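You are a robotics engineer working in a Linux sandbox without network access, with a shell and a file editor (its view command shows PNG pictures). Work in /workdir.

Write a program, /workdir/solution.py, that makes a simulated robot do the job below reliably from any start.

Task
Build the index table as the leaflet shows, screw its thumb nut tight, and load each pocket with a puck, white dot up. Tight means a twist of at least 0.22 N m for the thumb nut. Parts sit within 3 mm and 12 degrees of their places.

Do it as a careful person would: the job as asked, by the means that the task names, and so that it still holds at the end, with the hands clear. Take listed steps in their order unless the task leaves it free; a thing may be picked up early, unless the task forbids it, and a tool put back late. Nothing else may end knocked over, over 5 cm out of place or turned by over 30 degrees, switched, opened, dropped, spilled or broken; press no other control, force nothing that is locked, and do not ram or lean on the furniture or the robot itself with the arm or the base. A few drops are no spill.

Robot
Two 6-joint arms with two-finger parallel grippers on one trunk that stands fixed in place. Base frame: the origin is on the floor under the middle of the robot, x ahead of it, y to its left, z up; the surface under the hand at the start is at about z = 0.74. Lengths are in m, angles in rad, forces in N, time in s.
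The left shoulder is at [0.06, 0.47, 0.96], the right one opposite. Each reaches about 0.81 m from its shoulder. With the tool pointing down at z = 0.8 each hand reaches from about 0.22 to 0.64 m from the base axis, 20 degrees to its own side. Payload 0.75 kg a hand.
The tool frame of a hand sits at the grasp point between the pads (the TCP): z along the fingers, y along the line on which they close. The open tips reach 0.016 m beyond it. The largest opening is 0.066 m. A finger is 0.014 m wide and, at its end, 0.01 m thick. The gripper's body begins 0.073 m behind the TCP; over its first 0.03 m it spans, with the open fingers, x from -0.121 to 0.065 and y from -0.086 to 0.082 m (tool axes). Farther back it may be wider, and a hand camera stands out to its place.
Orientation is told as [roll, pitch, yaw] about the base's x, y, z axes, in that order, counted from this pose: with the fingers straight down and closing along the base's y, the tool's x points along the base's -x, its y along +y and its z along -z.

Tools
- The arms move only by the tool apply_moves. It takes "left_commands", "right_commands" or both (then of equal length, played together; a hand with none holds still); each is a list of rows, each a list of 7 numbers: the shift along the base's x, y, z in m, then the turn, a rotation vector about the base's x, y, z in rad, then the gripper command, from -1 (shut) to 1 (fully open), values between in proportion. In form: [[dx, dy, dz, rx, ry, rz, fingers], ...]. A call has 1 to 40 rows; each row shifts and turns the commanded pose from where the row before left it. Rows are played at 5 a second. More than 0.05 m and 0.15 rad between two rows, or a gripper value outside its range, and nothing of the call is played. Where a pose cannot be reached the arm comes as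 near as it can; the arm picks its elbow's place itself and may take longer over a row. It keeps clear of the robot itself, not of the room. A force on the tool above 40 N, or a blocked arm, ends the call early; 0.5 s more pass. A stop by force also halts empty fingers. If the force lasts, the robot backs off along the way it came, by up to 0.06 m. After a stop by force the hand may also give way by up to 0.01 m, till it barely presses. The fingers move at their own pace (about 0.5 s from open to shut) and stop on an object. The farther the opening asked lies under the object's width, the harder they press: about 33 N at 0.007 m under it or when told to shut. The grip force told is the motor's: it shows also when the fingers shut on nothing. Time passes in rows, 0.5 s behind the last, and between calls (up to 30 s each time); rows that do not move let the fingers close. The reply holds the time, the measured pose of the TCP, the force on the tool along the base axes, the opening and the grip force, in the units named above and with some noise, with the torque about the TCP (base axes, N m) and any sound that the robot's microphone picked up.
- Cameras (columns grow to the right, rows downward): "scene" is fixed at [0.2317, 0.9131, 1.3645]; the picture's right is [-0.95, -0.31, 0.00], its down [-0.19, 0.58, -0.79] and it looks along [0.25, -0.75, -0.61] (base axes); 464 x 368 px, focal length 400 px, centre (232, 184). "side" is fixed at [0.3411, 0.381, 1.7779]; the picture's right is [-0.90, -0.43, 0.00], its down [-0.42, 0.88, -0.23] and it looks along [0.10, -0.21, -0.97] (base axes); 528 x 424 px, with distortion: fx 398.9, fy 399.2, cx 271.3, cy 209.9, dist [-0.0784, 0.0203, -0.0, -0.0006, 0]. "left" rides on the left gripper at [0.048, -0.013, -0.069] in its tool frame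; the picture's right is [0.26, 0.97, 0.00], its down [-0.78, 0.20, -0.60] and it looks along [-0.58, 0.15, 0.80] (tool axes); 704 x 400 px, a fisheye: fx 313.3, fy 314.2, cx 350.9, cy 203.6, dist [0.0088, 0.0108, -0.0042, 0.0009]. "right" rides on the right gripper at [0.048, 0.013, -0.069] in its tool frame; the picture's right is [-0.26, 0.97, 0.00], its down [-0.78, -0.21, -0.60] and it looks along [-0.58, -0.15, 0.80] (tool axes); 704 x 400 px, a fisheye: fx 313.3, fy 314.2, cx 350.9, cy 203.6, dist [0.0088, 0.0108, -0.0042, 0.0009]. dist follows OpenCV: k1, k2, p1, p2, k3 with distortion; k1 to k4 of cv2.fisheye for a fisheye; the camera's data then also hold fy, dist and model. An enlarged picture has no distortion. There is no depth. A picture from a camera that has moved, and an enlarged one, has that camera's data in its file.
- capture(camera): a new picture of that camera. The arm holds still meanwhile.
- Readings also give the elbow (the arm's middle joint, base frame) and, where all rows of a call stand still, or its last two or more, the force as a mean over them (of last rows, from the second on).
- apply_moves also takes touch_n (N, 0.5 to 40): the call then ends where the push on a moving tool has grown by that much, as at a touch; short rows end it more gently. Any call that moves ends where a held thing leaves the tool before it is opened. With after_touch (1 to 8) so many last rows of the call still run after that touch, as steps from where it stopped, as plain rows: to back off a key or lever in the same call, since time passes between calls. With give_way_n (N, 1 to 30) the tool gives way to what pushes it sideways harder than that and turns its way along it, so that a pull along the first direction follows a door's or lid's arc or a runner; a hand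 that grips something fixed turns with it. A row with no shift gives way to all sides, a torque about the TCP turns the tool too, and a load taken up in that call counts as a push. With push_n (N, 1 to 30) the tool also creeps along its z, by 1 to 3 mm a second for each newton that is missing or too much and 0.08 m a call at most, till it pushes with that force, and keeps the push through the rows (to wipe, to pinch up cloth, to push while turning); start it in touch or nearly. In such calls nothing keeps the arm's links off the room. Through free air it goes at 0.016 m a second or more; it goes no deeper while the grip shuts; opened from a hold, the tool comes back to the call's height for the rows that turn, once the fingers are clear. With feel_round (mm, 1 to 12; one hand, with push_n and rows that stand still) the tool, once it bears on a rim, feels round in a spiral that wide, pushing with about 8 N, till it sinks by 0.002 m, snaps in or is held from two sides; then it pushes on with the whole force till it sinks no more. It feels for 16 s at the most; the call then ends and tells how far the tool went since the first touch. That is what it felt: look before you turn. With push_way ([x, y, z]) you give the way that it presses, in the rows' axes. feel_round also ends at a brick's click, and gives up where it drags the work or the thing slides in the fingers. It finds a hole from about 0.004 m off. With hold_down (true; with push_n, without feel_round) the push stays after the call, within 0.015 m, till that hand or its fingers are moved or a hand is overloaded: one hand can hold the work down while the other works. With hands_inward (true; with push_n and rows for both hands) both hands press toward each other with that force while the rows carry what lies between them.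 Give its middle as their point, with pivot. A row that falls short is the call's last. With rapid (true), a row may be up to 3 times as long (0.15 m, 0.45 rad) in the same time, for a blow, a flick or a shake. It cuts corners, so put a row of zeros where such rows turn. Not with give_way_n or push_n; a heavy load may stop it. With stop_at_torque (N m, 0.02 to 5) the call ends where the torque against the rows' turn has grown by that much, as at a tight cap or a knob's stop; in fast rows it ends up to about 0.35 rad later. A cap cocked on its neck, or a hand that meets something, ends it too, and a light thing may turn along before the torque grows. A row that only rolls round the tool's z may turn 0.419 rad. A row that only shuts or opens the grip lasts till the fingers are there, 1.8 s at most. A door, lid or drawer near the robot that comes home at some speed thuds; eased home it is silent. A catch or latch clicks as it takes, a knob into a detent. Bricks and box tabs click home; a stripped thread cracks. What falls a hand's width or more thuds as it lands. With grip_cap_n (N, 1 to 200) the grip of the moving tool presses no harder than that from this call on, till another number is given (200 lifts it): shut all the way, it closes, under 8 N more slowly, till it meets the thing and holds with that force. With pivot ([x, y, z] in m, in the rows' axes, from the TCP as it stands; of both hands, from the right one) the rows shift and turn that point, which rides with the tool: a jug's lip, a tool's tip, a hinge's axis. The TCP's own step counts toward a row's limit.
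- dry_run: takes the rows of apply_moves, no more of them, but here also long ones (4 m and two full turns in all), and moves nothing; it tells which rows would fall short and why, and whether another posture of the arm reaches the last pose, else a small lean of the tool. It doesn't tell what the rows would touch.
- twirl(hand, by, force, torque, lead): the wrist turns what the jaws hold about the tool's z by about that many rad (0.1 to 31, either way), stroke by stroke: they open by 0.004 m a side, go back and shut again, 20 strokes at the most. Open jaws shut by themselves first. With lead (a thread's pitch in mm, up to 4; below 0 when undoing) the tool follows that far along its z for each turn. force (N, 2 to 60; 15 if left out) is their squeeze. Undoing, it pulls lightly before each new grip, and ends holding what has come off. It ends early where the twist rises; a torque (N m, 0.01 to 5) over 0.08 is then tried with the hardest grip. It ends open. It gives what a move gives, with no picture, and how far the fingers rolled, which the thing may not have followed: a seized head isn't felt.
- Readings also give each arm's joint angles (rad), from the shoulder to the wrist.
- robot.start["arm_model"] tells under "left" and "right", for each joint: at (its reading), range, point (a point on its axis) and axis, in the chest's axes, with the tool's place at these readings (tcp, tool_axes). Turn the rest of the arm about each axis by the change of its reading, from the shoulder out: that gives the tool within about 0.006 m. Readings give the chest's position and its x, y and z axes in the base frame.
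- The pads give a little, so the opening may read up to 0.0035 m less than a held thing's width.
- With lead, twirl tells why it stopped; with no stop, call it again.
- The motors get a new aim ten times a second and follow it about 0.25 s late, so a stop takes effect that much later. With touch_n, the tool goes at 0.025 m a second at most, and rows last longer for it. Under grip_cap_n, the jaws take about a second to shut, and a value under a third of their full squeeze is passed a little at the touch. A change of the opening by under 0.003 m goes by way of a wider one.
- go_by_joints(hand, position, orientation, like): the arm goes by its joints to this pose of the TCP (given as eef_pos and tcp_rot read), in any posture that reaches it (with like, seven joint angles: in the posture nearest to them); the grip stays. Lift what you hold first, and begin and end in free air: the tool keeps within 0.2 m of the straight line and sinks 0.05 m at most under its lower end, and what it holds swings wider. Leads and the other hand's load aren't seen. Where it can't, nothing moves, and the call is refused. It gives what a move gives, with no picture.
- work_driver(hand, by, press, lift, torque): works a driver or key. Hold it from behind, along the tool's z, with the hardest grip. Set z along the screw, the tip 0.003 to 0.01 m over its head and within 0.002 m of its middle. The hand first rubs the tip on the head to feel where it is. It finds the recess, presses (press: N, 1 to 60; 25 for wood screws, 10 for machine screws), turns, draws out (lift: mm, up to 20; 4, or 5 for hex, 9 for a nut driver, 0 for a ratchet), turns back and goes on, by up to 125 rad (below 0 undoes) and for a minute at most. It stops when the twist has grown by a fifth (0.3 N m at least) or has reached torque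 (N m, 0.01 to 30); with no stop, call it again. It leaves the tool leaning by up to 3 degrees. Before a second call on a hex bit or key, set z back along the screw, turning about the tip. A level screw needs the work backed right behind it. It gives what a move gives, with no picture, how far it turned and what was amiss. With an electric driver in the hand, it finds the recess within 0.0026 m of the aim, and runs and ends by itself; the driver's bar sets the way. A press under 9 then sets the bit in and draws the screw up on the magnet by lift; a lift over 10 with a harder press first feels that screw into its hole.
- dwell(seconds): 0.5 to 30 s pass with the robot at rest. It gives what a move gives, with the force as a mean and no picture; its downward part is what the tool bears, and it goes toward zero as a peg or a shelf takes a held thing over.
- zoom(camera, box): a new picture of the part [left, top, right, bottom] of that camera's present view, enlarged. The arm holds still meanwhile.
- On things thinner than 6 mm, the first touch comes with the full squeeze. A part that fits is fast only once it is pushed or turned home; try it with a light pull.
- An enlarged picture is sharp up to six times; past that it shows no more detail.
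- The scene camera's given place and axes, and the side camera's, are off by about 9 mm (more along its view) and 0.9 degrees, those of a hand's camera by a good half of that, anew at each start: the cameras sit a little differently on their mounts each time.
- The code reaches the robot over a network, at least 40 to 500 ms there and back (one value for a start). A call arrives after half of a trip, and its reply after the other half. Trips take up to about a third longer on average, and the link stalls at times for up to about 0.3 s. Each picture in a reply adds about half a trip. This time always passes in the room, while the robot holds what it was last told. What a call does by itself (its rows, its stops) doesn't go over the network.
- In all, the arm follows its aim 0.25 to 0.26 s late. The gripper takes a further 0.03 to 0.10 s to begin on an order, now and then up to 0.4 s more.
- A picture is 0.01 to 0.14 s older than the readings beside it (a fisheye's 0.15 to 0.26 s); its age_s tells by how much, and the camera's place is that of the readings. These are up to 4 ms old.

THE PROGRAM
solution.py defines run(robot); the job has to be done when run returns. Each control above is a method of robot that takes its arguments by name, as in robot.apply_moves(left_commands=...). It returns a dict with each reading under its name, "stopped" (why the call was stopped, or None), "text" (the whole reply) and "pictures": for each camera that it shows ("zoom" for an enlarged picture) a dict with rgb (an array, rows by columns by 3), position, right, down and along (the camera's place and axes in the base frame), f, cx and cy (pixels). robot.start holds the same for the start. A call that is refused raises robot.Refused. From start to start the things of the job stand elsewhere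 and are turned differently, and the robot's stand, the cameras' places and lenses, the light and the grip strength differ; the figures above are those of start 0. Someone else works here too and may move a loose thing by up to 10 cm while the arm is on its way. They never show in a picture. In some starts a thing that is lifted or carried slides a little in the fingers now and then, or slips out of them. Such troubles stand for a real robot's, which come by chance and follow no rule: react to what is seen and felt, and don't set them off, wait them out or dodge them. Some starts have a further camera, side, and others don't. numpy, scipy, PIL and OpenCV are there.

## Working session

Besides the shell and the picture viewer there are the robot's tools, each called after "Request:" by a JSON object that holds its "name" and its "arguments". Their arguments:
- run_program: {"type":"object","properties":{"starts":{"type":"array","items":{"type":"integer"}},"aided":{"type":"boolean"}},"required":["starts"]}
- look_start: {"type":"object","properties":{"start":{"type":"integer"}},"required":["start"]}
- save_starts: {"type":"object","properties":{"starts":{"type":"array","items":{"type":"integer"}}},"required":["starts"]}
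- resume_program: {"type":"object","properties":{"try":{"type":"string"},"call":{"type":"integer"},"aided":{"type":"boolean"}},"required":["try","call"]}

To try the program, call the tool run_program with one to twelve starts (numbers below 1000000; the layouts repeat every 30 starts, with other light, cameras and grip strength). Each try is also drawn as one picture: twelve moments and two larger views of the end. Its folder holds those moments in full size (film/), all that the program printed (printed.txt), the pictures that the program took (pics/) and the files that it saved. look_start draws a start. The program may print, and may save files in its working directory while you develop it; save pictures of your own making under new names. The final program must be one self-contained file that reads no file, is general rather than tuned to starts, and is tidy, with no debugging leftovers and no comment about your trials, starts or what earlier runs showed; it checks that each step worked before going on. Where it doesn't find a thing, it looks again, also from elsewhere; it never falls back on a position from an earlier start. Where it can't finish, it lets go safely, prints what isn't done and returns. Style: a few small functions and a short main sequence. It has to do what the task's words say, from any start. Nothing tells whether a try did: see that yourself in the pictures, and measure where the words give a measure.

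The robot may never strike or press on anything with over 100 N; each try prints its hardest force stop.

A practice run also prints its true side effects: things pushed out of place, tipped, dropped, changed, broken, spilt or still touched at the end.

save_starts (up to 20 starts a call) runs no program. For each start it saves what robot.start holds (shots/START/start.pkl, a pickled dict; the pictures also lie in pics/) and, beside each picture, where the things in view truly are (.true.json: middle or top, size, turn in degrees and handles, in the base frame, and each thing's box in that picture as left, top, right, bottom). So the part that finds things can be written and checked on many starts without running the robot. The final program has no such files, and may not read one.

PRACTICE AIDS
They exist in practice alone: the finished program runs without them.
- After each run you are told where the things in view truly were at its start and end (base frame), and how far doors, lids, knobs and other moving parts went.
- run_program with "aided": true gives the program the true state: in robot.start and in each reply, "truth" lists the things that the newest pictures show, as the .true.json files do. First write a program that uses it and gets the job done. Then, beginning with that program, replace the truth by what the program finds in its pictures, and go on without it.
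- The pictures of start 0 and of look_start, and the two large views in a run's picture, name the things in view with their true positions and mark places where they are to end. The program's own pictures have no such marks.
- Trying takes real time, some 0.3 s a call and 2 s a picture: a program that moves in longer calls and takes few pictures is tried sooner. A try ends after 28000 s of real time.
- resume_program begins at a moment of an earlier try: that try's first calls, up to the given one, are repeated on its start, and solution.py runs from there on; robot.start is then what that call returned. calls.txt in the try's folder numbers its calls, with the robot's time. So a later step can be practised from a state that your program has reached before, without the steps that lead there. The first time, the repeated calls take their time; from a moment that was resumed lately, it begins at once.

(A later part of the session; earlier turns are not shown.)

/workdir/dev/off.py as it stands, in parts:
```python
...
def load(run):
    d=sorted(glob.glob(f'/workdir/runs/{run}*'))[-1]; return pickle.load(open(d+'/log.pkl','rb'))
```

```bash
cd /workdir; cat src/k_handling.py src/l_nut.py src/z_main.py
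```

```text
# ---------------------------------------------------------------- picking and placing

# Offsets, along and across the way that a pressed part skids, that are tried where it does not find its way in.
RETRY_OFFSETS = np.array([(-0.5, 0), (-0.5, 0), (-1.3, 1.4), (-1.3, -1.4), (1.2, 0), (-2.6, 0)]) / 1000
FIRM_PUSH = 5.5


def zoom_on(arm, kind, frame, margin=0.014):
    return arm.zoom(apply(frame, kind.height / 2 * UP), max(kind.radius, kind.height / 2) + margin)


def measure(arm, kind, frame, heights=(0,)):
    """The frame of a part that should be near the given one, or None."""
    view = zoom_on(arm, kind, frame)
    guesses = [raised(frame, z) @ spin(yaw) for z in heights for yaw in ((-0.1, 0, 0.1) if kind.period else (0,))]
    found, match = fit_part(view, kind, guesses, 0.015, [0.01, 0.01, 0.004, 0.04, 0.04, 0.2])
    note('measure', kind.name, round(match, 2), difference(found, frame) * 1e3)
    return found if match > FAIR_MATCH - 0.07 else None


def look_for(cell, kind, frame, heights=(0,)):
    """Goes to measure a part from above, from a second side too if need be."""
    for turn in (0, 0.8):
        arm = cell.look_at(apply(frame, (np.mean(heights) + kind.height / 2) * UP), 0.095 + 0.75 * kind.radius, turn)
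        found = measure(arm, kind, frame, heights) if arm else None
        if found is not None:
            return found
    return None


def holding(arm, kind):
    return arm.opening == 0 and abs(arm.gap - kind.width) < 0.0045


def fit_held(view, camera, kind, prior, scope):
    """Fits of a held part near the prior; between the fingers it can slide and swing but not move across."""
    pivot, yaws = (kind.tips + 0.004) * UP, (-0.07, 0, 0.07) if kind.period and kind is not SPINDLE else (0,)
    guesses = [pose(pivot + scope * z * UP) @ pitch(scope * tilt) @ pose(-pivot) @ prior @ spin(scope * yaw)
               for z in (-0.006, -0.003, 0, 0.003) for tilt in (-0.2, -0.1, 0, 0.1, 0.2) for yaw in yaws]
    slid = slide(view, kind.shape, [inverse(camera) @ guess for guess in guesses], 0.008 * scope)[:3]
    spread = [0.004 * scope, 0.0004, 0.004 * scope, 0.015, 0.15 * scope, 0.2 if len(yaws) > 1 else 0.002]
    return [refine([(view, camera)], kind.shape, start, prior, spread, (10, 6, 4, 3, 2, 1.5), pivot=pivot)
            for start in [prior] + [camera @ frame for frame in slid]]


def measure_held(cell, arm):
    """Measures how the held thing sits in the hand; tells whether it was seen."""
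    kind, hold = cell.held.kind, cell.hold
    if not holding(arm, kind):
        raise Trouble(f'the {kind.name} is not in the hand')
    view = zoom_on(arm, kind, arm.tool() @ hold)
    level = pose(hold[:3, 3] * [1, 0, 1], pitch(np.arctan2(hold[0, 2], hold[2, 2])))
    camera, yaw = inverse(level) @ arm.mount, yaw_of(inverse(level) @ hold)
    prior = spin(yaw - wrap(yaw, kind.period) if kind is SPINDLE and arm.gap < kind.width else yaw)
    fits = fit_held(view, camera, kind, prior, 1)
    if max(fit[1] for fit in fits) < FAIR_MATCH:
        fits += fit_held(view, camera, kind, prior, 2.5)
    frame, match, _ = max(fits, key=lambda fit: fit[1])
    note('held', kind.name, [round(fit[1], 2) for fit in fits], difference(frame, prior) * 1e3, 'gap', arm.gap)
    if match > 0.45:
        cell.hold = level @ frame
    return match > 0.45


def approach(cell, arm, thing, hand):
    """Hovers over a thing and measures it; tells whether it stands as was thought."""
    cell.use(arm)
    cell.go(arm, hover(thing.frame @ hand))
    arm.grip(thing.kind.width + PLAY)
    found = measure(arm, thing.kind, thing.frame, (-0.004, 0, 0.004))
    if found is None:
        raise Trouble(f'the {thing.kind.name} is no longer where it was')
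    shift, thing.frame = difference(found, thing.frame), found
    if tilt_of(found) < 0.025:
        thing.frame = upright(*found[:3, 3], yaw_of(found))
    return length(shift[:3]) < 0.007 and length(shift[3:]) < 0.12


def descend(arm, kind, tool):
    """Takes the open fingers down round a part."""
    arm.move(hover(tool, 0.4), pace=0.015)
    arm.settle(hover(tool, 0.4), 0.0015, 0.003)
    arm.move(tool, pace=0.006)
    error = arm.settle(tool, 0.001, 0.0009)
    note('pick', kind.name, error * 1e3)
    if length(error[:3]) > 0.004:
        raise Trouble(f'the hand does not get down to the {kind.name}')


def close_on(arm, kind):
    arm.grip(0)
    if not holding(arm, kind):
        raise Trouble(f'the {kind.name} was not gripped')


def withdraw(arm, kind):
    """Opens the fingers and takes them back to where the part is seen."""
    arm.grip(kind.width + PLAY)
    tool = raised(arm.tool(), 0.02)
    arm.move(tool, arm.lifted(hover(tool, 0.7), 0), pace=0.01, touching=True)


def pick_up(cell, arm, thing, hand):
    descend(arm, thing.kind, thing.frame @ hand)
    close_on(arm, thing.kind)
    cell.held, cell.hold, thing.fitted = thing, inverse(arm.tool()) @ thing.frame, False
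    arm.move(raised(arm.tool(), LIFT), pace=0.01, touching=True)
    measure_held(cell, arm)


def aligned(frame, kind, like):
    """The frame, turned by one of the part's symmetries to be most like another."""
    turn = yaw_of(inverse(frame) @ like)
    return frame @ spin(turn - wrap(turn, kind.period) if kind.period else turn)


def height_over(cell, arm, frame):
    return (arm.tool() @ cell.hold)[2, 3] - frame[2, 3]


def check_hold(cell, arm, goal, rise):
    """Makes sure that the thing, as it now sits in the hand, can still be lowered to the goal from a height."""
    tool = raised(goal, 0.002) @ inverse(cell.hold)
    if not arm.reaches(raised(tool, rise), 0.602) or hand_clearance(tool, arm.gap, cell.obstacles(cell.held)) < -0.004:
        raise Trouble(f'the {cell.held.kind.name} has turned in the hand')


def enter(cell, arm, gate, depth):
    """Dips the held thing into a gate and rubs it round where it is held up; tells whether it got that deep."""
    for overshoot in (0.0065, 0.0095, 0.0125, 0.0155):
        before = height_over(cell, arm, gate)
        arm.dip(before + overshoot, overshoot > 0.007)
        height, push = height_over(cell, arm, gate), arm.push()
        note('  dip', overshoot, difference(arm.tool() @ cell.hold, gate) * 1e3, arm.reply[arm.side + '_contact_force'])
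        if height > -depth and (push > FIRM_PUSH - 2 or before - height < 0.0008 and height < 0.0015):
            arm.rub()
            note('  rub', difference(arm.tool() @ cell.hold, gate) * 1e3, arm.reply[arm.side + '_contact_force'])
        if height_over(cell, arm, gate) < -depth:
            return True
        if min(push, arm.push()) > FIRM_PUSH:
            break
    return False


def pass_gate(cell, arm, gate, end, depth, across):
    """Takes the held thing that deep through a gate, lifting it and aiming anew where it is held up."""
    kind = cell.held.kind
    for attempt, offset in enumerate(RETRY_OFFSETS):
        goal = pose(apply(spin(arm.skid(cell.hold[:3, 3])), (*offset, 0))) @ gate
        arm.move(raised(goal, 0.005) @ inverse(cell.hold), pace=0.006, touching=height_over(cell, arm, gate) < 0.003)
        if not measure_held(cell, arm) and attempt > 1:
            raise Trouble(f'the {kind.name} is not seen in the hand')
        check_hold(cell, arm, end, gate[2, 3] - end[2, 3])
        arm.line_up(goal @ inverse(cell.hold), cell.hold[:3, 3], 0.005, across)
        if enter(cell, arm, gate, depth):
            return
    raise Trouble(f'the {kind.name} does not go in')


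def sink(cell, arm, goal):
    """Lowers the held thing until it bears on its seat, rubbing it round where it is held up."""
    for force in (1.5, 3, 4.5):
        arm.move(goal @ inverse(cell.hold), pace=0.006, touching=True, force=force)
        note('  sink', force, difference(arm.tool() @ cell.hold, goal) * 1e3, arm.reply[arm.side + '_contact_force'])
        if force > 1.5 and height_over(cell, arm, goal) > 0.0012:
            arm.rub()
        if height_over(cell, arm, goal) < 0.0012 or force > 1.5 and arm.push() > 1.6 * FIRM_PUSH:
            break
    height = height_over(cell, arm, goal)
    arm.relax()
    if height > 0.0012:
        measure_held(cell, arm)
        if height_over(cell, arm, goal) > 0.003:
            raise Trouble(f'the {cell.held.kind.name} does not go down')


def lower(cell, arm, leg):
    """Carries the held thing over its seat and lowers it; returns the seat's frame as the thing is turned."""
    kind, seat = cell.held.kind, leg.seat
    goal = aligned(seat.frame, kind, seat.frame @ leg.hand @ cell.hold)
    end = raised(goal, seat.drop)
    check_hold(cell, arm, end, seat.entry + 0.012)
    cell.go(arm, raised(goal, seat.entry + 0.012) @ inverse(cell.hold))
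    for gate in seat.gates:
        depth = min(0.004, gate - seat.drop - 0.0015 * (1 + seat.threaded))
        pass_gate(cell, arm, raised(goal, gate), end, depth, 0.0005 if gate == seat.gates[-1] else 0.001)
    if not seat.gates:
        measure_held(cell, arm)
    sink(cell, arm, end)
    return goal


def put_down(cell, arm, leg):
    """Seats the held thing, lets go and measures where it is."""
    thing = cell.held
    goal = lower(cell, arm, leg)
    if leg.seat.threaded:
        start_thread(cell, arm, goal)
    thing.frame, cell.held = goal, None
    withdraw(arm, thing.kind)
    found = measure(arm, thing.kind, goal, (0, 0.004, 0.008))
    if found is None:
        raise Trouble(f'the {thing.kind.name} is not seen where it was put')
    thing.frame = found


def sits(thing, seat):
    error = difference(thing.frame, aligned(seat.frame, thing.kind, thing.frame))
    travel = (NUT_ON_THREAD - NUT_SEATED) * seat.threaded
    return (length(error[:2]) < 0.004 and -0.004 - travel < error[2] < 0.0028
            and length(error[3:5]) < 0.08 and abs(error[5]) < 0.17)


def on_table(thing):
    return thing.frame[2, 3] < TABLE + 0.007 and tilt_of(thing.frame) < 0.1


def lay_down(cell, arm):
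    """Puts what the hand still holds on a free place; tells whether it is known to stand there."""
    for _ in range(3):
        leg = plan_rest(cell, arm) if cell.held and arm.gap > 0.004 else None
        if leg:
            try:
                put_down(cell, arm, leg)
                return True
            except Trouble as trouble:
                print(trouble)
                cell.mishaps.append((arm, leg.seat.frame @ leg.hand))
    return False


def recover(cell, thing, leg):
    """After a mishap: lays down what the hand still holds, or else frees the hand and looks for the thing."""
    arm, kind, seat = leg.arm, thing.kind, leg.seat
    cell.mishaps.append((arm, (seat.frame if cell.held else thing.frame) @ leg.hand))
    if lay_down(cell, arm):
        return
    last = arm.tool() @ cell.hold if cell.held else thing.frame
    cell.held = None
    cell.things.remove(thing)
    if cell.working is arm:
        arm.grip(min(max(arm.gap, kind.width) + PLAY, OPEN))
        arm.move(arm.lifted(raised(arm.tool(), 0.02), TABLE + 0.1), pace=0.015, touching=True)
    heights = np.arange(-0.005 * seat.threaded, seat.entry + 0.005, 0.005)
    found = look_for(cell, kind, seat.frame, heights) if apart(last, seat.frame) < 0.03 else None
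    if found is None:
        survey(cell, last[:3, 3])
    else:
        cell.things.append(Thing(kind, found))


def move_thing(cell, thing, leg):
    """Tries one leg. Afterwards the hand is empty, and the thing's frame is where it was last seen."""
    try:
        if approach(cell, leg.arm, thing, leg.hand):
            pick_up(cell, leg.arm, thing, leg.hand)
            put_down(cell, leg.arm, leg)
    except Trouble as trouble:
        print(trouble)
        recover(cell, thing, leg)


def set_aside(cell, thing):
    """Moves a thing to a free place, if a hand can; tells whether it has left its place."""
    start = thing.frame
    for _ in range(3):
        leg = plan_aside(cell, thing)
        if leg is None:
            break
        move_thing(cell, thing, leg)
        if thing not in cell.things or apart(thing.frame, start) > 0.03:
            return True
    return False


def look_again(cell, thing):
    found = look_for(cell, thing.kind, thing.frame, (-0.004, 0, 0.004))
    if found is None:
        cell.things.remove(thing)
    else:
        thing.frame = found


def unblock(cell, thing):
    """Where no hand gets at a thing: sets a loose neighbour aside, or else measures the thing again."""
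    near = [other for other in cell.things if other is not thing and not other.fitted
            and other.kind is not SPINDLE and apart(other.frame, thing.frame) < other.kind.radius + 0.08]
    if not any(set_aside(cell, other) for other in sorted(near, key=lambda other: apart(other.frame, thing.frame))):
        look_again(cell, thing)


def find(cell, kind, seat):
    """The loose part of a kind that is nearest to its seat."""
    if not cell.all(kind, False):
        search(cell)
    if not cell.all(kind, False):
        raise Trouble(f'no {kind.name} was found')
    return min(cell.all(kind, False), key=lambda thing: apart(thing.frame, seat.frame))


def fit(cell, kind, seat):
    """Brings a part of a kind to its seat, by way of the table where it needs a new grip, and returns it."""
    cell.mishaps = []
    for _ in range(10):
        thing = find(cell, kind, seat)
        if length(thing.frame[:3, 3] - seat.frame[:3, 3]) < 0.015 and not sits(thing, seat):
            look_again(cell, thing)
        if thing not in cell.things:
            continue
        if sits(thing, seat):
            if not seat.threaded:
                thing.frame, thing.fitted = upright(*seat.frame[:3, 3], yaw_of(thing.frame)), True
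            return thing
        leg = plan_move(cell, thing, seat)
        if leg is None:
            unblock(cell, thing)
        else:
            move_thing(cell, thing, leg)
    raise Trouble(f'the {kind.name} is not fitted')


def clear_hands(cell):
    """Lays down what is held, opens both hands and takes them away from the work."""
    for arm in sorted(cell.arms, key=lambda arm: arm is not cell.working):
        try:
            lay_down(cell, arm)
            cell.held = None
            arm.grip(min(arm.gap + PLAY, OPEN))
            cell.park(arm)
        except Trouble as trouble:
            print(trouble)


# ---------------------------------------------------------------- the thumb nut

NUT_PITCH = 0.00125
THREAD_STIFFNESS = 0.5    # N m for each rad, once the nut bears on the washer
TIGHT_TWIST = 0.48        # well over the 0.22 N m asked, as the joint's friction is in the reading
MOST_TURNS = 9
INDEX_PLAY = 0.11         # how far tightening leaves the disc turned in the play of the cross


def about(axis, angle):
    return axis @ spin(angle) @ inverse(axis)


def orbit(arm, axis, tool, angle, **options):
    """Swings the hand from a pose round an upright axis."""
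    pace = 0.13 if tilt_of(tool) > np.pi - 0.06 else 0.085
    steps = np.linspace(0, angle, int(abs(angle) / pace) + 2)[1:]
    arm.drive([arm.joints_for(about(axis, step) @ tool) for step in steps], touching=True, **options)


def swing_room(cell, arm, axis):
    """How far the hand can swing clockwise round an upright axis."""
    points = cell.obstacles(*cell.all(NUT))
    for angle in np.arange(0, TURN, 0.1):
        tool = about(axis, -angle - 0.1) @ arm.tool()
        if not arm.reaches(tool, 0.594) or hand_clearance(tool, NUT.width + PLAY, points) < 0:
            break
    return angle


def start_thread(cell, arm, axis):
    """Turns the held nut by one stroke under a light push, so that its thread takes; back again if it strays."""
    tool, angle = arm.tool(), swing_room(cell, arm, axis)
    orbit(arm, axis, tool, -angle, force=2.0)
    arm.relax()
    measure_held(cell, arm)
    note('thread', angle, difference(arm.tool() @ cell.hold, axis) * 1e3)
    if apart(arm.tool() @ cell.hold, axis) > 0.0025:
        orbit(arm, axis, about(axis, -angle) @ tool, angle + 0.2)
        raise Trouble('the nut has missed its thread')


def stroke(cell, arm, axis, twists):
    """Turns the gripped nut as far as the hand can swing or until it is tight; lists the twists, returns the angle."""
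    tool, room, angle = arm.tool(), swing_room(cell, arm, axis), 0.0
    while angle < room and min(twists[-2:]) < TIGHT_TWIST:
        step = min(np.clip((TIGHT_TWIST - twists[-1]) / THREAD_STIFFNESS, 0.08, 0.6), room - angle + 0.01)
        orbit(arm, axis, about(axis, -angle) @ tool, -step, force=1.0, rest=False)
        angle += step
        if not holding(arm, NUT):
            raise Trouble('the fingers have slipped off the nut')
        twists.append(arm.twist())
    note('stroke', round(angle, 2), [float(t) for t in twists[-12:]], arm.gap, difference(arm.tool(), about(axis, -angle) @ tool) * 1e3)
    arm.relax()
    return angle


def screw_down(cell, nut, arm, hand):
    """Turns the nut stroke by stroke until it is tight, and then the whole stack back into the middle of its play."""
    approach(cell, arm, nut, hand)
    top, turned, twists = upright(*nut.frame[:3, 3], yaw_of(nut.frame)), 0.0, [0.0]
    descend(arm, NUT, top @ hand)
    while turned < MOST_TURNS * TURN:
        nut.frame = raised(top, max(-NUT_PITCH * turned / TURN, TABLE + NUT_SEATED - top[2, 3]))
        arm.settle(nut.frame @ hand, 0.001, 0.002)
        close_on(arm, NUT)
        angle = stroke(cell, arm, nut.frame, twists)
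        turned += angle
        if min(twists[-2:]) >= TIGHT_TWIST:
            orbit(arm, nut.frame, arm.tool(), INDEX_PLAY)
            arm.relax()
            return withdraw(arm, NUT)
        arm.grip(NUT.width + PLAY)
        orbit(arm, nut.frame, about(nut.frame, -angle) @ nut.frame @ hand, angle)
    raise Trouble('the nut does not get tight')


def tighten(cell, seat):
    """Puts the nut on its thread and screws it tight."""
    for _ in range(3):
        nut = fit(cell, NUT, seat)
        leg = plan_stroke(cell, nut, seat)
        try:
            screw_down(cell, nut, leg.arm, leg.hand)
            found = look_for(cell, NUT, nut.frame, (-0.004, 0, 0.004))
            if found is not None and abs(found[2, 3] - TABLE - NUT_SEATED) < 0.003:
                nut.frame, nut.fitted = raised(seat.frame, NUT_SEATED - NUT_ON_THREAD), True
                return
        except Trouble as trouble:
            print(trouble)
            recover(cell, nut, leg)
    raise Trouble('the nut is not tight on the washer')


# ---------------------------------------------------------------- the job

# For each part in the leaflet's order: its place along the base's x, its height and turn, and its gates' heights.
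STACK = [(BEARING, 0, 0.030, 0, [0.037]), (SPINDLE, 0, 0.017, TURN / 8, [0.041]), (CRANK, 0.05, 0.040, 0, [0.065]),
         (CROSS, 0, 0.045, TURN / 8, [0.128, 0.1085]), (SLEEVE, 0, 0.067, 0, [0.128, 0.1085]),
         (DISC, 0, 0.083, TURN / 8, [0.128, 0.1085]), (WASHER, 0, 0.111, 0, [0.128]), (NUT, 0, NUT_ON_THREAD, 0, [0.128])]
POCKET_FLOOR, POCKET_DEPTH = 0.004, 0.008


def stack_seats(base):
    return {kind: Seat(base @ upright(x, 0, z, yaw), tuple(np.subtract(gates, z)), 0.003 * (kind is BEARING), kind is NUT)
            for kind, x, z, yaw, gates in STACK}


def make_room(cell, seats):
    """Sets aside the parts that lie on something, and those that the growing stack would hem in."""
    for k, kind in list(enumerate(KINDS))[2:]:
        earlier = [thing for thing in cell.things if thing.kind in KINDS[:k]]
        stack = np.vstack([bulk_of(other, seats[other].frame) for other in KINDS[:k]])
        for thing in cell.all(kind):
            now, later = (grip_costs(cell, kind, thing.frame, points).min()
                          for points in (cell.obstacles(thing), np.vstack([cell.obstacles(thing, *earlier), stack])))
            note('room', kind.name, round(now, 2), round(later, 2), round(thing.frame[2, 3] - TABLE, 4), round(tilt_of(thing.frame), 2))
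            if later > now + 1.2 or not on_table(thing):
                set_aside(cell, thing)


def load_pocket(cell, number):
    """Measures the disc and puts a puck into one of its pockets."""
    disc = cell.all(DISC)[0]
    found = look_for(cell, DISC, disc.frame)
    if found is None:
        raise Trouble('the disc is not seen')
    disc.frame = upright(*found[:2, 3], disc.frame[2, 3], yaw_of(found))
    fit(cell, PUCK, Seat(pose(apply(disc.frame @ spin(number * TURN / 4), (*POCKET, POCKET_FLOOR))), (POCKET_DEPTH,)))


def build(cell, steps):
    """Does the steps and strikes each off the list when it is done."""
    calibrate(cell)
    search(cell)
    checkpoint(cell, 'surveyed')
    seats = stack_seats(cell.base)
    make_room(cell, seats)
    checkpoint(cell, 'room')
    while steps:
        if steps[0] is PUCK:
            load_pocket(cell, len(steps))
        elif steps[0] is NUT:
            tighten(cell, seats[NUT])
        else:
            fit(cell, steps[0], seats[steps[0]])
        checkpoint(cell, steps[0].name)
        steps.pop(0)


def run(robot):
    cell, steps = Cell(robot), [kind for kind in KINDS for _ in range(kind.count)]
    try:
        build(cell, steps)
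    except Exception as trouble:
        print(f'Stopped, because {trouble}. Not done:', ', '.join(kind.name for kind in steps))
    clear_hands(cell)
```

```bash
cd /workdir; cat solution.py | head -60; python3 - <<'E'
import pickle, numpy as np
d=pickle.load(open('runs/028_start11/dry.pkl','rb'))
print(len(d))
for e in d[:400]:
    side,tool,q,p,r=e
    t=r.get('text') if isinstance(r,dict) else r
    print(side,np.round(p,3),np.round(q,2),repr(t)[:200])
E
```

```text
exec(open('/workdir/dev/hook.py').read())
def run(robot):
    out=[]
    arms=[Arm(robot,'left'),Arm(robot,'right')]
    for arm in arms[::-1]:
        arm.move(pose((0.27,0.52*arm.sign,1.07),facing(0,0)))
    for arm in arms:
      start=forward(arm.shoulder,arm.aim); n=0
      for x in (0.2,0.23,0.26,0.29,0.32):
        for y in (0.2,0.1,0.0,-0.05,-0.1,-0.15):
          for z,lean,turn in ((0.745,0,0),(0.745,.3,0),(0.745,0,1.5),(0.745,0,-1.5),(0.86,0,0)):
            if arm.sign<0 and (x!=0.23): continue
            p=np.array([x,y*arm.sign,z]); t=pose(p,facing(arm.bearing_to(p)+turn,lean))
            if not arm.reaches(t,.6): continue
            mid=raised(t,.95-z); mid=arm.lifted(mid,0)
            rows=[[*difference(mid,start).tolist(),1],[*difference(t,mid).tolist(),1]]
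            r=robot.dry_run(**{arm.side+'_commands':rows})
            out.append((arm.side,t,backward(arm.shoulder,t),(x,y,z,lean,turn),{k:v for k,v in r.items() if k!='pictures'}))
    pickle.dump(out,open('dry.pkl','wb'))
128
left [0.2   0.2   0.745 0.    0.   ] [-1.09  0.4   2.28  0.    0.46 -0.  ] "left hand would fall short: row 2 (row 2: the arm would meet the robot's body; short by 0.111 m and 0.0 rad; no clear posture reaches the last pose from here)"
left [0.2   0.2   0.745 0.    1.5  ] [-1.09  0.4   2.28  0.    0.46 -1.5 ] "left hand would fall short: row 2 (row 2: the arm would meet the robot's body; short by 0.108 m and 0.0 rad; no clear posture reaches the last pose from here; it does with the tool turned by [0.192, 
left [ 0.2    0.2    0.745  0.    -1.5  ] [-1.09  0.4   2.28 -0.    0.46  1.5 ] "left hand would fall short: row 2 (row 2: the arm would meet the robot's body; short by 0.109 m and 0.0 rad; no clear posture reaches the last pose from here)"
left [0.2  0.2  0.86 0.   0.  ] [-1.09  0.06  2.22  0.    0.86 -0.  ] 'every row is in reach'
left [0.2   0.1   0.745 0.    0.   ] [-1.21  0.57  1.91 -0.    0.66  0.  ] "left hand would fall short: row 2 (row 2: the arm would meet the robot's body; short by 0.111 m and 0.0 rad; no clear posture reaches the last pose from here)"
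left [0.2   0.1   0.745 0.3   0.   ] [-1.21  0.48  2.16  0.    0.2   0.  ] "left hand would fall short: row 2 (row 2: the arm would meet the robot's body; short by 0.112 m and 0.0 rad; no clear posture reaches the last pose from here)"
left [0.2   0.1   0.745 0.    1.5  ] [-1.21  0.57  1.91  0.    0.66 -1.5 ] "left hand would fall short: row 2 (row 2: the arm would meet the robot's body; short by 0.072 m and 0.0 rad; no clear posture reaches the last pose from here; it does with the tool turned by [-0.157,
left [ 0.2    0.1    0.745  0.    -1.5  ] [-1.21  0.57  1.91 -0.    0.66  1.5 ] "left hand would fall short: row 2 (row 2: the arm would meet the robot's body; short by 0.106 m and 0.0 rad; no clear posture reaches the last pose from here)"
left [0.2  0.1  0.86 0.   0.  ] [-1.21  0.31  1.86 -0.    0.97  0.  ] 'every row is in reach'
left [0.2   0.    0.745 0.    0.   ] [-1.28  0.79  1.45 -0.    0.91 -0.  ] "left hand would fall short: row 2 (row 2: the arm would meet the robot's body; short by 0.108 m and 0.0 rad; no clear posture reaches the last pose from here)"
left [0.2   0.    0.745 0.3   0.   ] [-1.28  0.66  1.75  0.    0.43  0.  ] "left hand would fall short: row 2 (row 2: the arm would meet the robot's body; short by 0.11 m and 0.0 rad; no clear posture reaches the last pose from here)"
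left [0.2   0.    0.745 0.    1.5  ] [-1.28  0.79  1.45  0.    0.91 -1.5 ] "left hand would fall short: row 2 (row 2: the arm would meet the robot's body; short by 0.071 m and 0.0 rad; no clear posture reaches the last pose from here; it does with the tool turned by [-0.122,
left [ 0.2    0.     0.745  0.    -1.5  ] [-1.28  0.79  1.45 -0.    0.91  1.5 ] "left hand would fall short: row 2 (row 2: the arm would meet the robot's body; short by 0.079 m and 0.0 rad; no clear posture reaches the last pose from here; it does with the tool turned by [0.209, 
left [0.2  0.   0.86 0.   0.  ] [-1.28  0.58  1.39 -0.    1.17 -0.  ] 'every row is in reach'
left [ 0.2   -0.05   0.745  0.     0.   ] [-1.31  0.93  1.15 -0.    1.06  0.  ] "left hand would fall short: row 2 (row 2: the arm would meet the robot's body; short by 0.109 m and 0.0 rad; no clear posture reaches the last pose from here)"
left [ 0.2   -0.05   0.745  0.3    0.   ] [-1.31  0.78  1.51 -0.    0.56  0.  ] "left hand would fall short: row 2 (row 2: the arm would meet the robot's body; short by 0.11 m and 0.0 rad; no clear posture reaches the last pose from here)"
left [ 0.2   -0.05   0.745  0.     1.5  ] [-1.31  0.93  1.15  0.    1.06 -1.5 ] "left hand would fall short: row 2 (row 2: the arm would meet the robot's body; short by 0.069 m and 0.0 rad; no clear posture reaches the last pose from here; it does with the tool turned by [-0.105,
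left [ 0.2   -0.05   0.745  0.    -1.5  ] [-1.31  0.93  1.15 -0.    1.06  1.5 ] "left hand would fall short: row 2 (row 2: the arm would meet the robot's body; short by 0.078 m and 0.0 rad; no clear posture reaches the last pose from here)"
left [ 0.2  -0.05  0.86  0.    0.  ] [-1.31  0.75  1.08 -0.    1.31  0.  ] 'every row is in reach'
left [ 0.2   -0.1    0.745  0.     0.   ] [-1.33  1.15  0.69 -0.    1.29  0.  ] "left hand would fall short: row 2 (row 2: the arm would meet the robot's body; short by 0.107 m and 0.0 rad; no clear posture reaches the last pose from here)"
left [ 0.2   -0.1    0.745  0.3    0.   ] [-1.33  0.92  1.22  0.    0.71  0.  ] "left hand would fall short: row 2 (row 2: the arm would meet the robot's body; short by 0.108 m and 0.0 rad; no clear posture reaches the last pose from here)"
left [ 0.2   -0.1    0.745  0.     1.5  ] [-1.33  1.15  0.69  0.    1.29 -1.5 ] "left hand would fall short: row 2 (row 2: the arm would meet the robot's body; short by 0.07 m and 0.0 rad; no clear posture reaches the last pose from here)"
left [ 0.2   -0.1    0.745  0.    -1.5  ] [-1.33  1.15  0.69 -0.    1.29  1.5 ] "left hand would fall short: row 2 (row 2: the arm would meet the robot's body; short by 0.078 m and 0.0 rad; no clear posture reaches the last pose from here)"
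left [ 0.2  -0.1   0.86  0.    0.  ] [-1.33  1.02  0.57 -0.    1.55 -0.  ] 'every row is in reach'
left [ 0.2   -0.15   0.745  0.3    0.   ] [-1.35  1.11  0.81 -0.    0.92  0.  ] "left hand would fall short: row 2 (row 2: the arm would meet the robot's body; short by 0.109 m and 0.0 rad; no clear posture reaches the last pose from here)"
left [0.23  0.2   0.745 0.    0.   ] [-1.01  0.42  2.23 -0.    0.49  0.  ] "left hand would fall short: row 2 (row 2: the arm would meet the robot's body; short by 0.074 m and 0.0 rad; no clear posture reaches the last pose from here; it does with the tool turned by [-0.279,
left [0.23  0.2   0.745 0.    1.5  ] [-1.01  0.42  2.23  0.    0.49 -1.5 ] "left hand would fall short: row 2 (row 2: the arm would meet the robot's body; short by 0.021 m and 0.0 rad; no clear posture reaches the last pose from here; it does with the tool turned by [-0.122,
left [ 0.23   0.2    0.745  0.    -1.5  ] [-1.01  0.42  2.23 -0.    0.49  1.5 ] "left hand would fall short: row 2 (row 2: the arm would meet the robot's body; short by 0.047 m and 0.0 rad; no clear posture reaches the last pose from here; it does with the tool turned by [-0.157,
left [0.23 0.2  0.86 0.   0.  ] [-1.01  0.1   2.17 -0.    0.87  0.  ] 'every row is in reach'
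left [0.23  0.1   0.745 0.    0.   ] [-1.14  0.59  1.86 -0.    0.69  0.  ] "left hand would fall short: row 2 (row 2: the arm would meet the robot's body; short by 0.074 m and 0.0 rad; no clear posture reaches the last pose from here; it does with the tool turned by [-0.227,
left [0.23  0.1   0.745 0.3   0.   ] [-1.14  0.5   2.11 -0.    0.23  0.  ] "left hand would fall short: row 2 (row 2: the arm would meet the robot's body; short by 0.079 m and 0.0 rad; no clear posture reaches the last pose from here; it does with the tool turned by [-0.209,
left [0.23  0.1   0.745 0.    1.5  ] [-1.14  0.59  1.86  0.    0.69 -1.5 ] "left hand would fall short: row 2 (row 2: the arm would meet the robot's body; short by 0.011 m and 0.0 rad; no clear posture reaches the last pose from here; it does with the tool turned by [-0.244,
left [ 0.23   0.1    0.745  0.    -1.5  ] [-1.14  0.59  1.86 -0.    0.69  1.5 ] "left hand would fall short: row 2 (row 2: the arm would meet the robot's body; short by 0.02 m and 0.0 rad; no clear posture reaches the last pose from here; it does with the tool turned by [-0.122, 
left [0.23 0.1  0.86 0.   0.  ] [-1.14  0.34  1.81 -0.    0.99  0.  ] 'every row is in reach'
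left [0.23  0.    0.745 0.    0.   ] [-1.22  0.81  1.4   0.    0.93  0.  ] "left hand would fall short: row 2 (row 2: the arm would meet the robot's body; short by 0.072 m and 0.0 rad; no clear posture reaches the last pose from here; it does with the tool turned by [-0.175,
left [0.23  0.    0.745 0.3   0.   ] [-1.22  0.68  1.7   0.    0.45  0.  ] "left hand would fall short: row 2 (row 2: the arm would meet the robot's body; short by 0.077 m and 0.0 rad; no clear posture reaches the last pose from here; it does with the tool turned by [-0.175,
left [0.23  0.    0.745 0.    1.5  ] [-1.22  0.81  1.4   0.    0.93 -1.5 ] "left hand would fall short: row 2 (row 2: the arm would meet the robot's body; short by 0.017 m and 0.0 rad; no clear posture reaches the last pose from here; it does with the tool turned by [-0.227,
left [ 0.23   0.     0.745  0.    -1.5  ] [-1.22  0.81  1.4  -0.    0.93  1.5 ] "left hand would fall short: row 2 (row 2: the arm would meet the robot's body; short by 0.02 m and 0.0 rad; no clear posture reaches the last pose from here; it does with the tool turned by [-0.244, 
left [0.23 0.   0.86 0.   0.  ] [-1.22  0.61  1.34  0.    1.19  0.  ] 'every row is in reach'
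left [ 0.23  -0.05   0.745  0.     0.   ] [-1.25  0.96  1.08 -0.    1.09 -0.  ] "left hand would fall short: row 2 (row 2: the arm would meet the robot's body; short by 0.07 m and 0.0 rad; no clear posture reaches the last pose from here; it does with the tool turned by [-0.157, 
left [ 0.23  -0.05   0.745  0.3    0.   ] [-1.25  0.8   1.46  0.    0.58 -0.  ] "left hand would fall short: row 2 (row 2: the arm would meet the robot's body; short by 0.075 m and 0.0 rad; no clear posture reaches the last pose from here; it does with the tool turned by [-0.157,
left [ 0.23  -0.05   0.745  0.     1.5  ] [-1.25  0.96  1.08  0.    1.09 -1.5 ] "left hand would fall short: row 2 (row 2: the arm would meet the robot's body; short by 0.02 m and 0.0 rad; no clear posture reaches the last pose from here; it does with the tool turned by [-0.227, 
left [ 0.23  -0.05   0.745  0.    -1.5  ] [-1.25  0.96  1.08 -0.    1.09  1.5 ] "left hand would fall short: row 2 (row 2: the arm would meet the robot's body; short by 0.019 m and 0.0 rad; no clear posture reaches the last pose from here; it does with the tool turned by [-0.244,
left [ 0.23 -0.05  0.86  0.    0.  ] [-1.25  0.79  1.01 -0.    1.34 -0.  ] 'every row is in reach'
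left [ 0.23  -0.1    0.745  0.3    0.   ] [-1.28  0.94  1.16 -0.    0.74 -0.  ] "left hand would fall short: row 2 (row 2: the arm would meet the robot's body; short by 0.078 m and 0.0 rad; no clear posture reaches the last pose from here; it does with the tool turned by [-0.14, 
left [ 0.23  -0.15   0.745  0.3    0.   ] [-1.3   1.15  0.73 -0.    0.96 -0.  ] "left hand would fall short: row 2 (row 2: the arm would meet the robot's body; short by 0.081 m and 0.0 rad; no clear posture reaches the last pose from here)"
left [0.26  0.2   0.745 0.    0.   ] [-0.93  0.45  2.16 -0.    0.53  0.  ] 'every row is in reach'
left [0.26  0.2   0.745 0.    1.5  ] [-0.93  0.45  2.16  0.    0.53 -1.5 ] 'every row is in reach'
left [ 0.26   0.2    0.745  0.    -1.5  ] [-0.93  0.45  2.16 -0.    0.53  1.5 ] "left hand would fall short: row 2 (row 2: the arm would meet the robot's body; short by 0.004 m and 0.0 rad; no clear posture reaches the last pose from here; it does with the tool turned by [0.192, 
left [0.26 0.2  0.86 0.   0.  ] [-0.93  0.15  2.1  -0.    0.89  0.  ] 'every row is in reach'
left [0.26  0.1   0.745 0.    0.   ] [-1.08  0.62  1.8   0.    0.72  0.  ] 'every row is in reach'
left [0.26  0.1   0.745 0.3   0.   ] [-1.08  0.52  2.06 -0.    0.26  0.  ] "left hand would fall short: row 2 (row 2: the arm would meet the robot's body; short by 0.03 m and 0.0 rad; no clear posture reaches the last pose from here; it does with the tool turned by [-0.122, 
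left [0.26  0.1   0.745 0.    1.5  ] [-1.08  0.62  1.8   0.    0.72 -1.5 ] 'every row is in reach'
left [ 0.26   0.1    0.745  0.    -1.5  ] [-1.08  0.62  1.8  -0.    0.72  1.5 ] "left hand would fall short: row 2 (row 2: the arm would meet the robot's body; short by 0.006 m and 0.0 rad; no clear posture reaches the last pose from here; it does with the tool turned by [-0.262,
left [0.26 0.1  0.86 0.   0.  ] [-1.08  0.38  1.75  0.    1.02  0.  ] 'every row is in reach'
left [0.26  0.    0.745 0.    0.   ] [-1.17  0.84  1.33  0.    0.97 -0.  ] 'every row is in reach'
left [0.26  0.    0.745 0.3   0.   ] [-1.17  0.71  1.65  0.    0.48  0.  ] "left hand would fall short: row 2 (row 2: the arm would meet the robot's body; short by 0.028 m and 0.0 rad; no clear posture reaches the last pose from here; it does with the tool turned by [-0.105,
left [0.26  0.    0.745 0.    1.5  ] [-1.17  0.84  1.33  0.    0.97 -1.5 ] 'every row is in reach'
left [ 0.26   0.     0.745  0.    -1.5  ] [-1.17  0.84  1.33 -0.    0.97  1.5 ] "left hand would fall short: row 2 (row 2: the arm would meet the robot's body; short by 0.006 m and 0.0 rad; no clear posture reaches the last pose from here; it does with the tool turned by [-0.244,
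left [0.26 0.   0.86 0.   0.  ] [-1.17  0.65  1.27  0.    1.22  0.  ] 'every row is in reach'
left [ 0.26  -0.05   0.745  0.     0.   ] [-1.2   1.    1.   -0.    1.14  0.  ] 'every row is in reach'
left [ 0.26  -0.05   0.745  0.3    0.   ] [-1.2   0.83  1.4   0.    0.61  0.  ] "left hand would fall short: row 2 (row 2: the arm would meet the robot's body; short by 0.029 m and 0.0 rad; no clear posture reaches the last pose from here; it does with the tool turned by [-0.087,
left [ 0.26  -0.05   0.745  0.     1.5  ] [-1.2   1.    1.    0.    1.14 -1.5 ] 'every row is in reach'
left [ 0.26  -0.05   0.745  0.    -1.5  ] [-1.2   1.    1.   -0.    1.14  1.5 ] "left hand would fall short: row 2 (row 2: the arm would meet the robot's body; short by 0.006 m and 0.0 rad; no clear posture reaches the last pose from here; it does with the tool turned by [-0.244,
left [ 0.26 -0.05  0.86  0.    0.  ] [-1.2   0.84  0.93 -0.    1.38  0.  ] 'every row is in reach'
left [ 0.26  -0.1    0.745  0.3    0.   ] [-1.23  0.97  1.1  -0.    0.77  0.  ] "left hand would fall short: row 2 (row 2: the arm would meet the robot's body; short by 0.03 m and 0.0 rad; no clear posture reaches the last pose from here; it does with the tool turned by [-0.087, 
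left [0.29  0.2   0.745 0.    0.   ] [-0.87  0.49  2.09 -0.    0.57  0.  ] 'every row is in reach'
left [0.29  0.2   0.745 0.    1.5  ] [-0.87  0.49  2.09  0.    0.57 -1.5 ] 'every row is in reach'
left [ 0.29   0.2    0.745  0.    -1.5  ] [-0.87  0.49  2.09 -0.    0.57  1.5 ] 'every row is in reach'
left [0.29 0.2  0.86 0.   0.  ] [-0.87  0.2   2.03 -0.    0.92  0.  ] 'every row is in reach'
left [0.29  0.1   0.745 0.    0.   ] [-1.01  0.65  1.73 -0.    0.76  0.  ] 'every row is in reach'
left [0.29  0.1   0.745 0.3   0.   ] [-1.01  0.55  1.99 -0.    0.3   0.  ] 'every row is in reach'
left [0.29  0.1   0.745 0.    1.5  ] [-1.01  0.65  1.73  0.    0.76 -1.5 ] 'every row is in reach'
left [ 0.29   0.1    0.745  0.    -1.5  ] [-1.01  0.65  1.73 -0.    0.76  1.5 ] 'every row is in reach'
left [0.29 0.1  0.86 0.   0.  ] [-1.01  0.42  1.68 -0.    1.05 -0.  ] 'every row is in reach'
left [0.29  0.    0.745 0.    0.   ] [-1.12  0.88  1.25  0.    1.01 -0.  ] 'every row is in reach'
left [0.29  0.    0.745 0.3   0.   ] [-1.12  0.74  1.59  0.    0.51  0.  ] 'every row is in reach'
left [0.29  0.    0.745 0.    1.5  ] [-1.12  0.88  1.25  0.    1.01 -1.5 ] 'every row is in reach'
left [ 0.29   0.     0.745  0.    -1.5  ] [-1.12  0.88  1.25 -0.    1.01  1.5 ] 'every row is in reach'
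left [0.29 0.   0.86 0.   0.  ] [-1.12  0.7   1.19  0.    1.26  0.  ] 'every row is in reach'
left [ 0.29  -0.05   0.745  0.     0.   ] [-1.15  1.05  0.9  -0.    1.19  0.  ] 'every row is in reach'
left [ 0.29  -0.05   0.745  0.3    0.   ] [-1.15  0.86  1.34 -0.    0.65  0.  ] 'every row is in reach'
left [ 0.29  -0.05   0.745  0.     1.5  ] [-1.15  1.05  0.9   0.    1.19 -1.5 ] 'every row is in reach'
left [ 0.29  -0.05   0.745  0.    -1.5  ] [-1.15  1.05  0.9  -0.    1.19  1.5 ] 'every row is in reach'
left [ 0.29 -0.05  0.86  0.    0.  ] [-1.15  0.9   0.81 -0.    1.43  0.  ] 'every row is in reach'
left [ 0.29  -0.1    0.745  0.3    0.   ] [-1.19  1.01  1.01 -0.    0.82  0.  ] 'every row is in reach'
left [0.32  0.2   0.745 0.    0.   ] [-0.8   0.52  2.   -0.    0.61  0.  ] 'every row is in reach'
left [0.32  0.2   0.745 0.3   0.   ] [-0.8   0.45  2.24 -0.    0.16 -0.  ] 'every row is in reach'
left [0.32  0.2   0.745 0.    1.5  ] [-0.8   0.52  2.    0.    0.61 -1.5 ] 'every row is in reach'
left [ 0.32   0.2    0.745  0.    -1.5  ] [-0.8   0.52  2.   -0.    0.61  1.5 ] 'every row is in reach'
left [0.32 0.2  0.86 0.   0.  ] [-0.8   0.25  1.95 -0.    0.94  0.  ] 'every row is in reach'
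left [0.32  0.1   0.745 0.    0.   ] [-0.96  0.69  1.65 -0.    0.8   0.  ] 'every row is in reach'
left [0.32  0.1   0.745 0.3   0.   ] [-0.96  0.58  1.92 -0.    0.34  0.  ] 'every row is in reach'
left [0.32  0.1   0.745 0.    1.5  ] [-0.96  0.69  1.65  0.    0.8  -1.5 ] 'every row is in reach'
left [ 0.32   0.1    0.745  0.    -1.5  ] [-0.96  0.69  1.65 -0.    0.8   1.5 ] 'every row is in reach'
left [0.32 0.1  0.86 0.   0.  ] [-0.96  0.47  1.6  -0.    1.08  0.  ] 'every row is in reach'
left [0.32  0.    0.745 0.    0.   ] [-1.07  0.93  1.16  0.    1.06 -0.  ] 'every row is in reach'
left [0.32  0.    0.745 0.3   0.   ] [-1.07  0.77  1.52  0.    0.55 -0.  ] 'every row is in reach'
left [0.32  0.    0.745 0.    1.5  ] [-1.07  0.93  1.16  0.    1.06 -1.5 ] 'every row is in reach'
left [ 0.32   0.     0.745  0.    -1.5  ] [-1.07  0.93  1.16 -0.    1.06  1.5 ] 'every row is in reach'
left [0.32 0.   0.86 0.   0.  ] [-1.07  0.75  1.09  0.    1.3  -0.  ] 'every row is in reach'
left [ 0.32  -0.05   0.745  0.     0.   ] [-1.11  1.12  0.76  0.    1.26  0.  ] 'every row is in reach'
left [ 0.32  -0.05   0.745  0.3    0.   ] [-1.11  0.9   1.25  0.    0.69 -0.  ] 'every row is in reach'
left [ 0.32  -0.05   0.745  0.     1.5  ] [-1.11  1.12  0.76  0.    1.26 -1.5 ] 'every row is in reach'
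left [ 0.32  -0.05   0.745  0.    -1.5  ] [-1.11  1.12  0.76 -0.    1.26  1.5 ] 'every row is in reach'
left [ 0.32 -0.05  0.86  0.    0.  ] [-1.11  0.98  0.66  0.    1.51  0.  ] 'every row is in reach'
left [ 0.32  -0.1    0.745  0.3    0.   ] [-1.14  1.07  0.91 -0.    0.87  0.  ] 'every row is in reach'
right [0.23  0.2   0.745 0.    0.   ] [ 1.01  0.42  2.23  0.    0.49 -0.  ] "right hand would fall short: row 2 (row 2: the arm would meet the robot's body; short by 0.076 m and 0.0 rad; no clear posture reaches the last pose from here; it does with the tool turned by [-0.122
right [0.23  0.2   0.745 0.    1.5  ] [ 1.01  0.42  2.23  0.    0.49 -1.5 ] "right hand would fall short: row 2 (row 2: the arm would meet the robot's body; short by 0.048 m and 0.0 rad; no clear posture reaches the last pose from here; it does with the tool turned by [-0.035
right [ 0.23   0.2    0.745  0.    -1.5  ] [ 1.01  0.42  2.23 -0.    0.49  1.5 ] "right hand would fall short: row 2 (row 2: the arm would meet the robot's body; short by 0.021 m and 0.0 rad; no clear posture reaches the last pose from here; it does with the tool turned by [-0.227
right [0.23 0.2  0.86 0.   0.  ] [ 1.01  0.1   2.17  0.    0.87 -0.  ] 'every row is in reach'
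right [0.23  0.1   0.745 0.    0.   ] [ 1.14  0.59  1.86  0.    0.69 -0.  ] "right hand would fall short: row 2 (row 2: the arm would meet the robot's body; short by 0.074 m and 0.0 rad; no clear posture reaches the last pose from here; it does with the tool turned by [-0.175
right [0.23  0.1   0.745 0.3   0.   ] [ 1.14  0.5   2.11  0.    0.23 -0.  ] "right hand would fall short: row 2 (row 2: the arm would meet the robot's body; short by 0.079 m and 0.0 rad; no clear posture reaches the last pose from here; it does with the tool turned by [-0.192
right [0.23  0.1   0.745 0.    1.5  ] [ 1.14  0.59  1.86  0.    0.69 -1.5 ] "right hand would fall short: row 2 (row 2: the arm would meet the robot's body; short by 0.022 m and 0.0 rad; no clear posture reaches the last pose from here; it does with the tool turned by [-0.07,
right [ 0.23   0.1    0.745  0.    -1.5  ] [ 1.14  0.59  1.86 -0.    0.69  1.5 ] "right hand would fall short: row 2 (row 2: the arm would meet the robot's body; short by 0.012 m and 0.0 rad; no clear posture reaches the last pose from here; it does with the tool turned by [-0.244
right [0.23 0.1  0.86 0.   0.  ] [ 1.14  0.34  1.81  0.    0.99 -0.  ] 'every row is in reach'
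right [0.23  0.    0.745 0.    0.   ] [ 1.22  0.81  1.4  -0.    0.93 -0.  ] "right hand would fall short: row 2 (row 2: the arm would meet the robot's body; short by 0.072 m and 0.0 rad; no clear posture reaches the last pose from here; it does with the tool turned by [0.175,
right [0.23  0.    0.745 0.3   0.   ] [ 1.22  0.68  1.7  -0.    0.45 -0.  ] "right hand would fall short: row 2 (row 2: the arm would meet the robot's body; short by 0.077 m and 0.0 rad; no clear posture reaches the last pose from here; it does with the tool turned by [-0.227
right [0.23  0.    0.745 0.    1.5  ] [ 1.22  0.81  1.4   0.    0.93 -1.5 ] "right hand would fall short: row 2 (row 2: the arm would meet the robot's body; short by 0.02 m and 0.0 rad; no clear posture reaches the last pose from here; it does with the tool turned by [-0.087,
right [ 0.23   0.     0.745  0.    -1.5  ] [ 1.22  0.81  1.4  -0.    0.93  1.5 ] "right hand would fall short: row 2 (row 2: the arm would meet the robot's body; short by 0.018 m and 0.0 rad; no clear posture reaches the last pose from here; it does with the tool turned by [-0.122
right [0.23 0.   0.86 0.   0.  ] [ 1.22  0.61  1.34 -0.    1.19 -0.  ] 'every row is in reach'
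right [ 0.23  -0.05   0.745  0.     0.   ] [1.25 0.96 1.08 0.   1.09 0.  ] "right hand would fall short: row 2 (row 2: the arm would meet the robot's body; short by 0.07 m and 0.0 rad; no clear posture reaches the last pose from here; it does with the tool turned by [0.157, 
right [ 0.23  -0.05   0.745  0.3    0.   ] [ 1.25  0.8   1.46 -0.    0.58  0.  ] "right hand would fall short: row 2 (row 2: the arm would meet the robot's body; short by 0.075 m and 0.0 rad; no clear posture reaches the last pose from here; it does with the tool turned by [0.157,
right [ 0.23  -0.05   0.745  0.     1.5  ] [ 1.25  0.96  1.08  0.    1.09 -1.5 ] "right hand would fall short: row 2 (row 2: the arm would meet the robot's body; short by 0.019 m and 0.0 rad; no clear posture reaches the last pose from here; it does with the tool turned by [0.105,
right [ 0.23  -0.05   0.745  0.    -1.5  ] [ 1.25  0.96  1.08 -0.    1.09  1.5 ] "right hand would fall short: row 2 (row 2: the arm would meet the robot's body; short by 0.021 m and 0.0 rad; no clear posture reaches the last pose from here; it does with the tool turned by [0.07, 
right [ 0.23 -0.05  0.86  0.    0.  ] [1.25 0.79 1.01 0.   1.34 0.  ] 'every row is in reach'
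right [ 0.23  -0.1    0.745  0.3    0.   ] [1.28 0.94 1.16 0.   0.74 0.  ] "right hand would fall short: row 2 (row 2: the arm would meet the robot's body; short by 0.079 m and 0.0 rad; no clear posture reaches the last pose from here; it does with the tool turned by [0.14, 
right [ 0.23  -0.15   0.745  0.3    0.   ] [1.3  1.15 0.73 0.   0.96 0.  ] "right hand would fall short: row 2 (row 2: the arm would meet the robot's body; short by 0.081 m and 0.0 rad; no clear posture reaches the last pose from here)"
```

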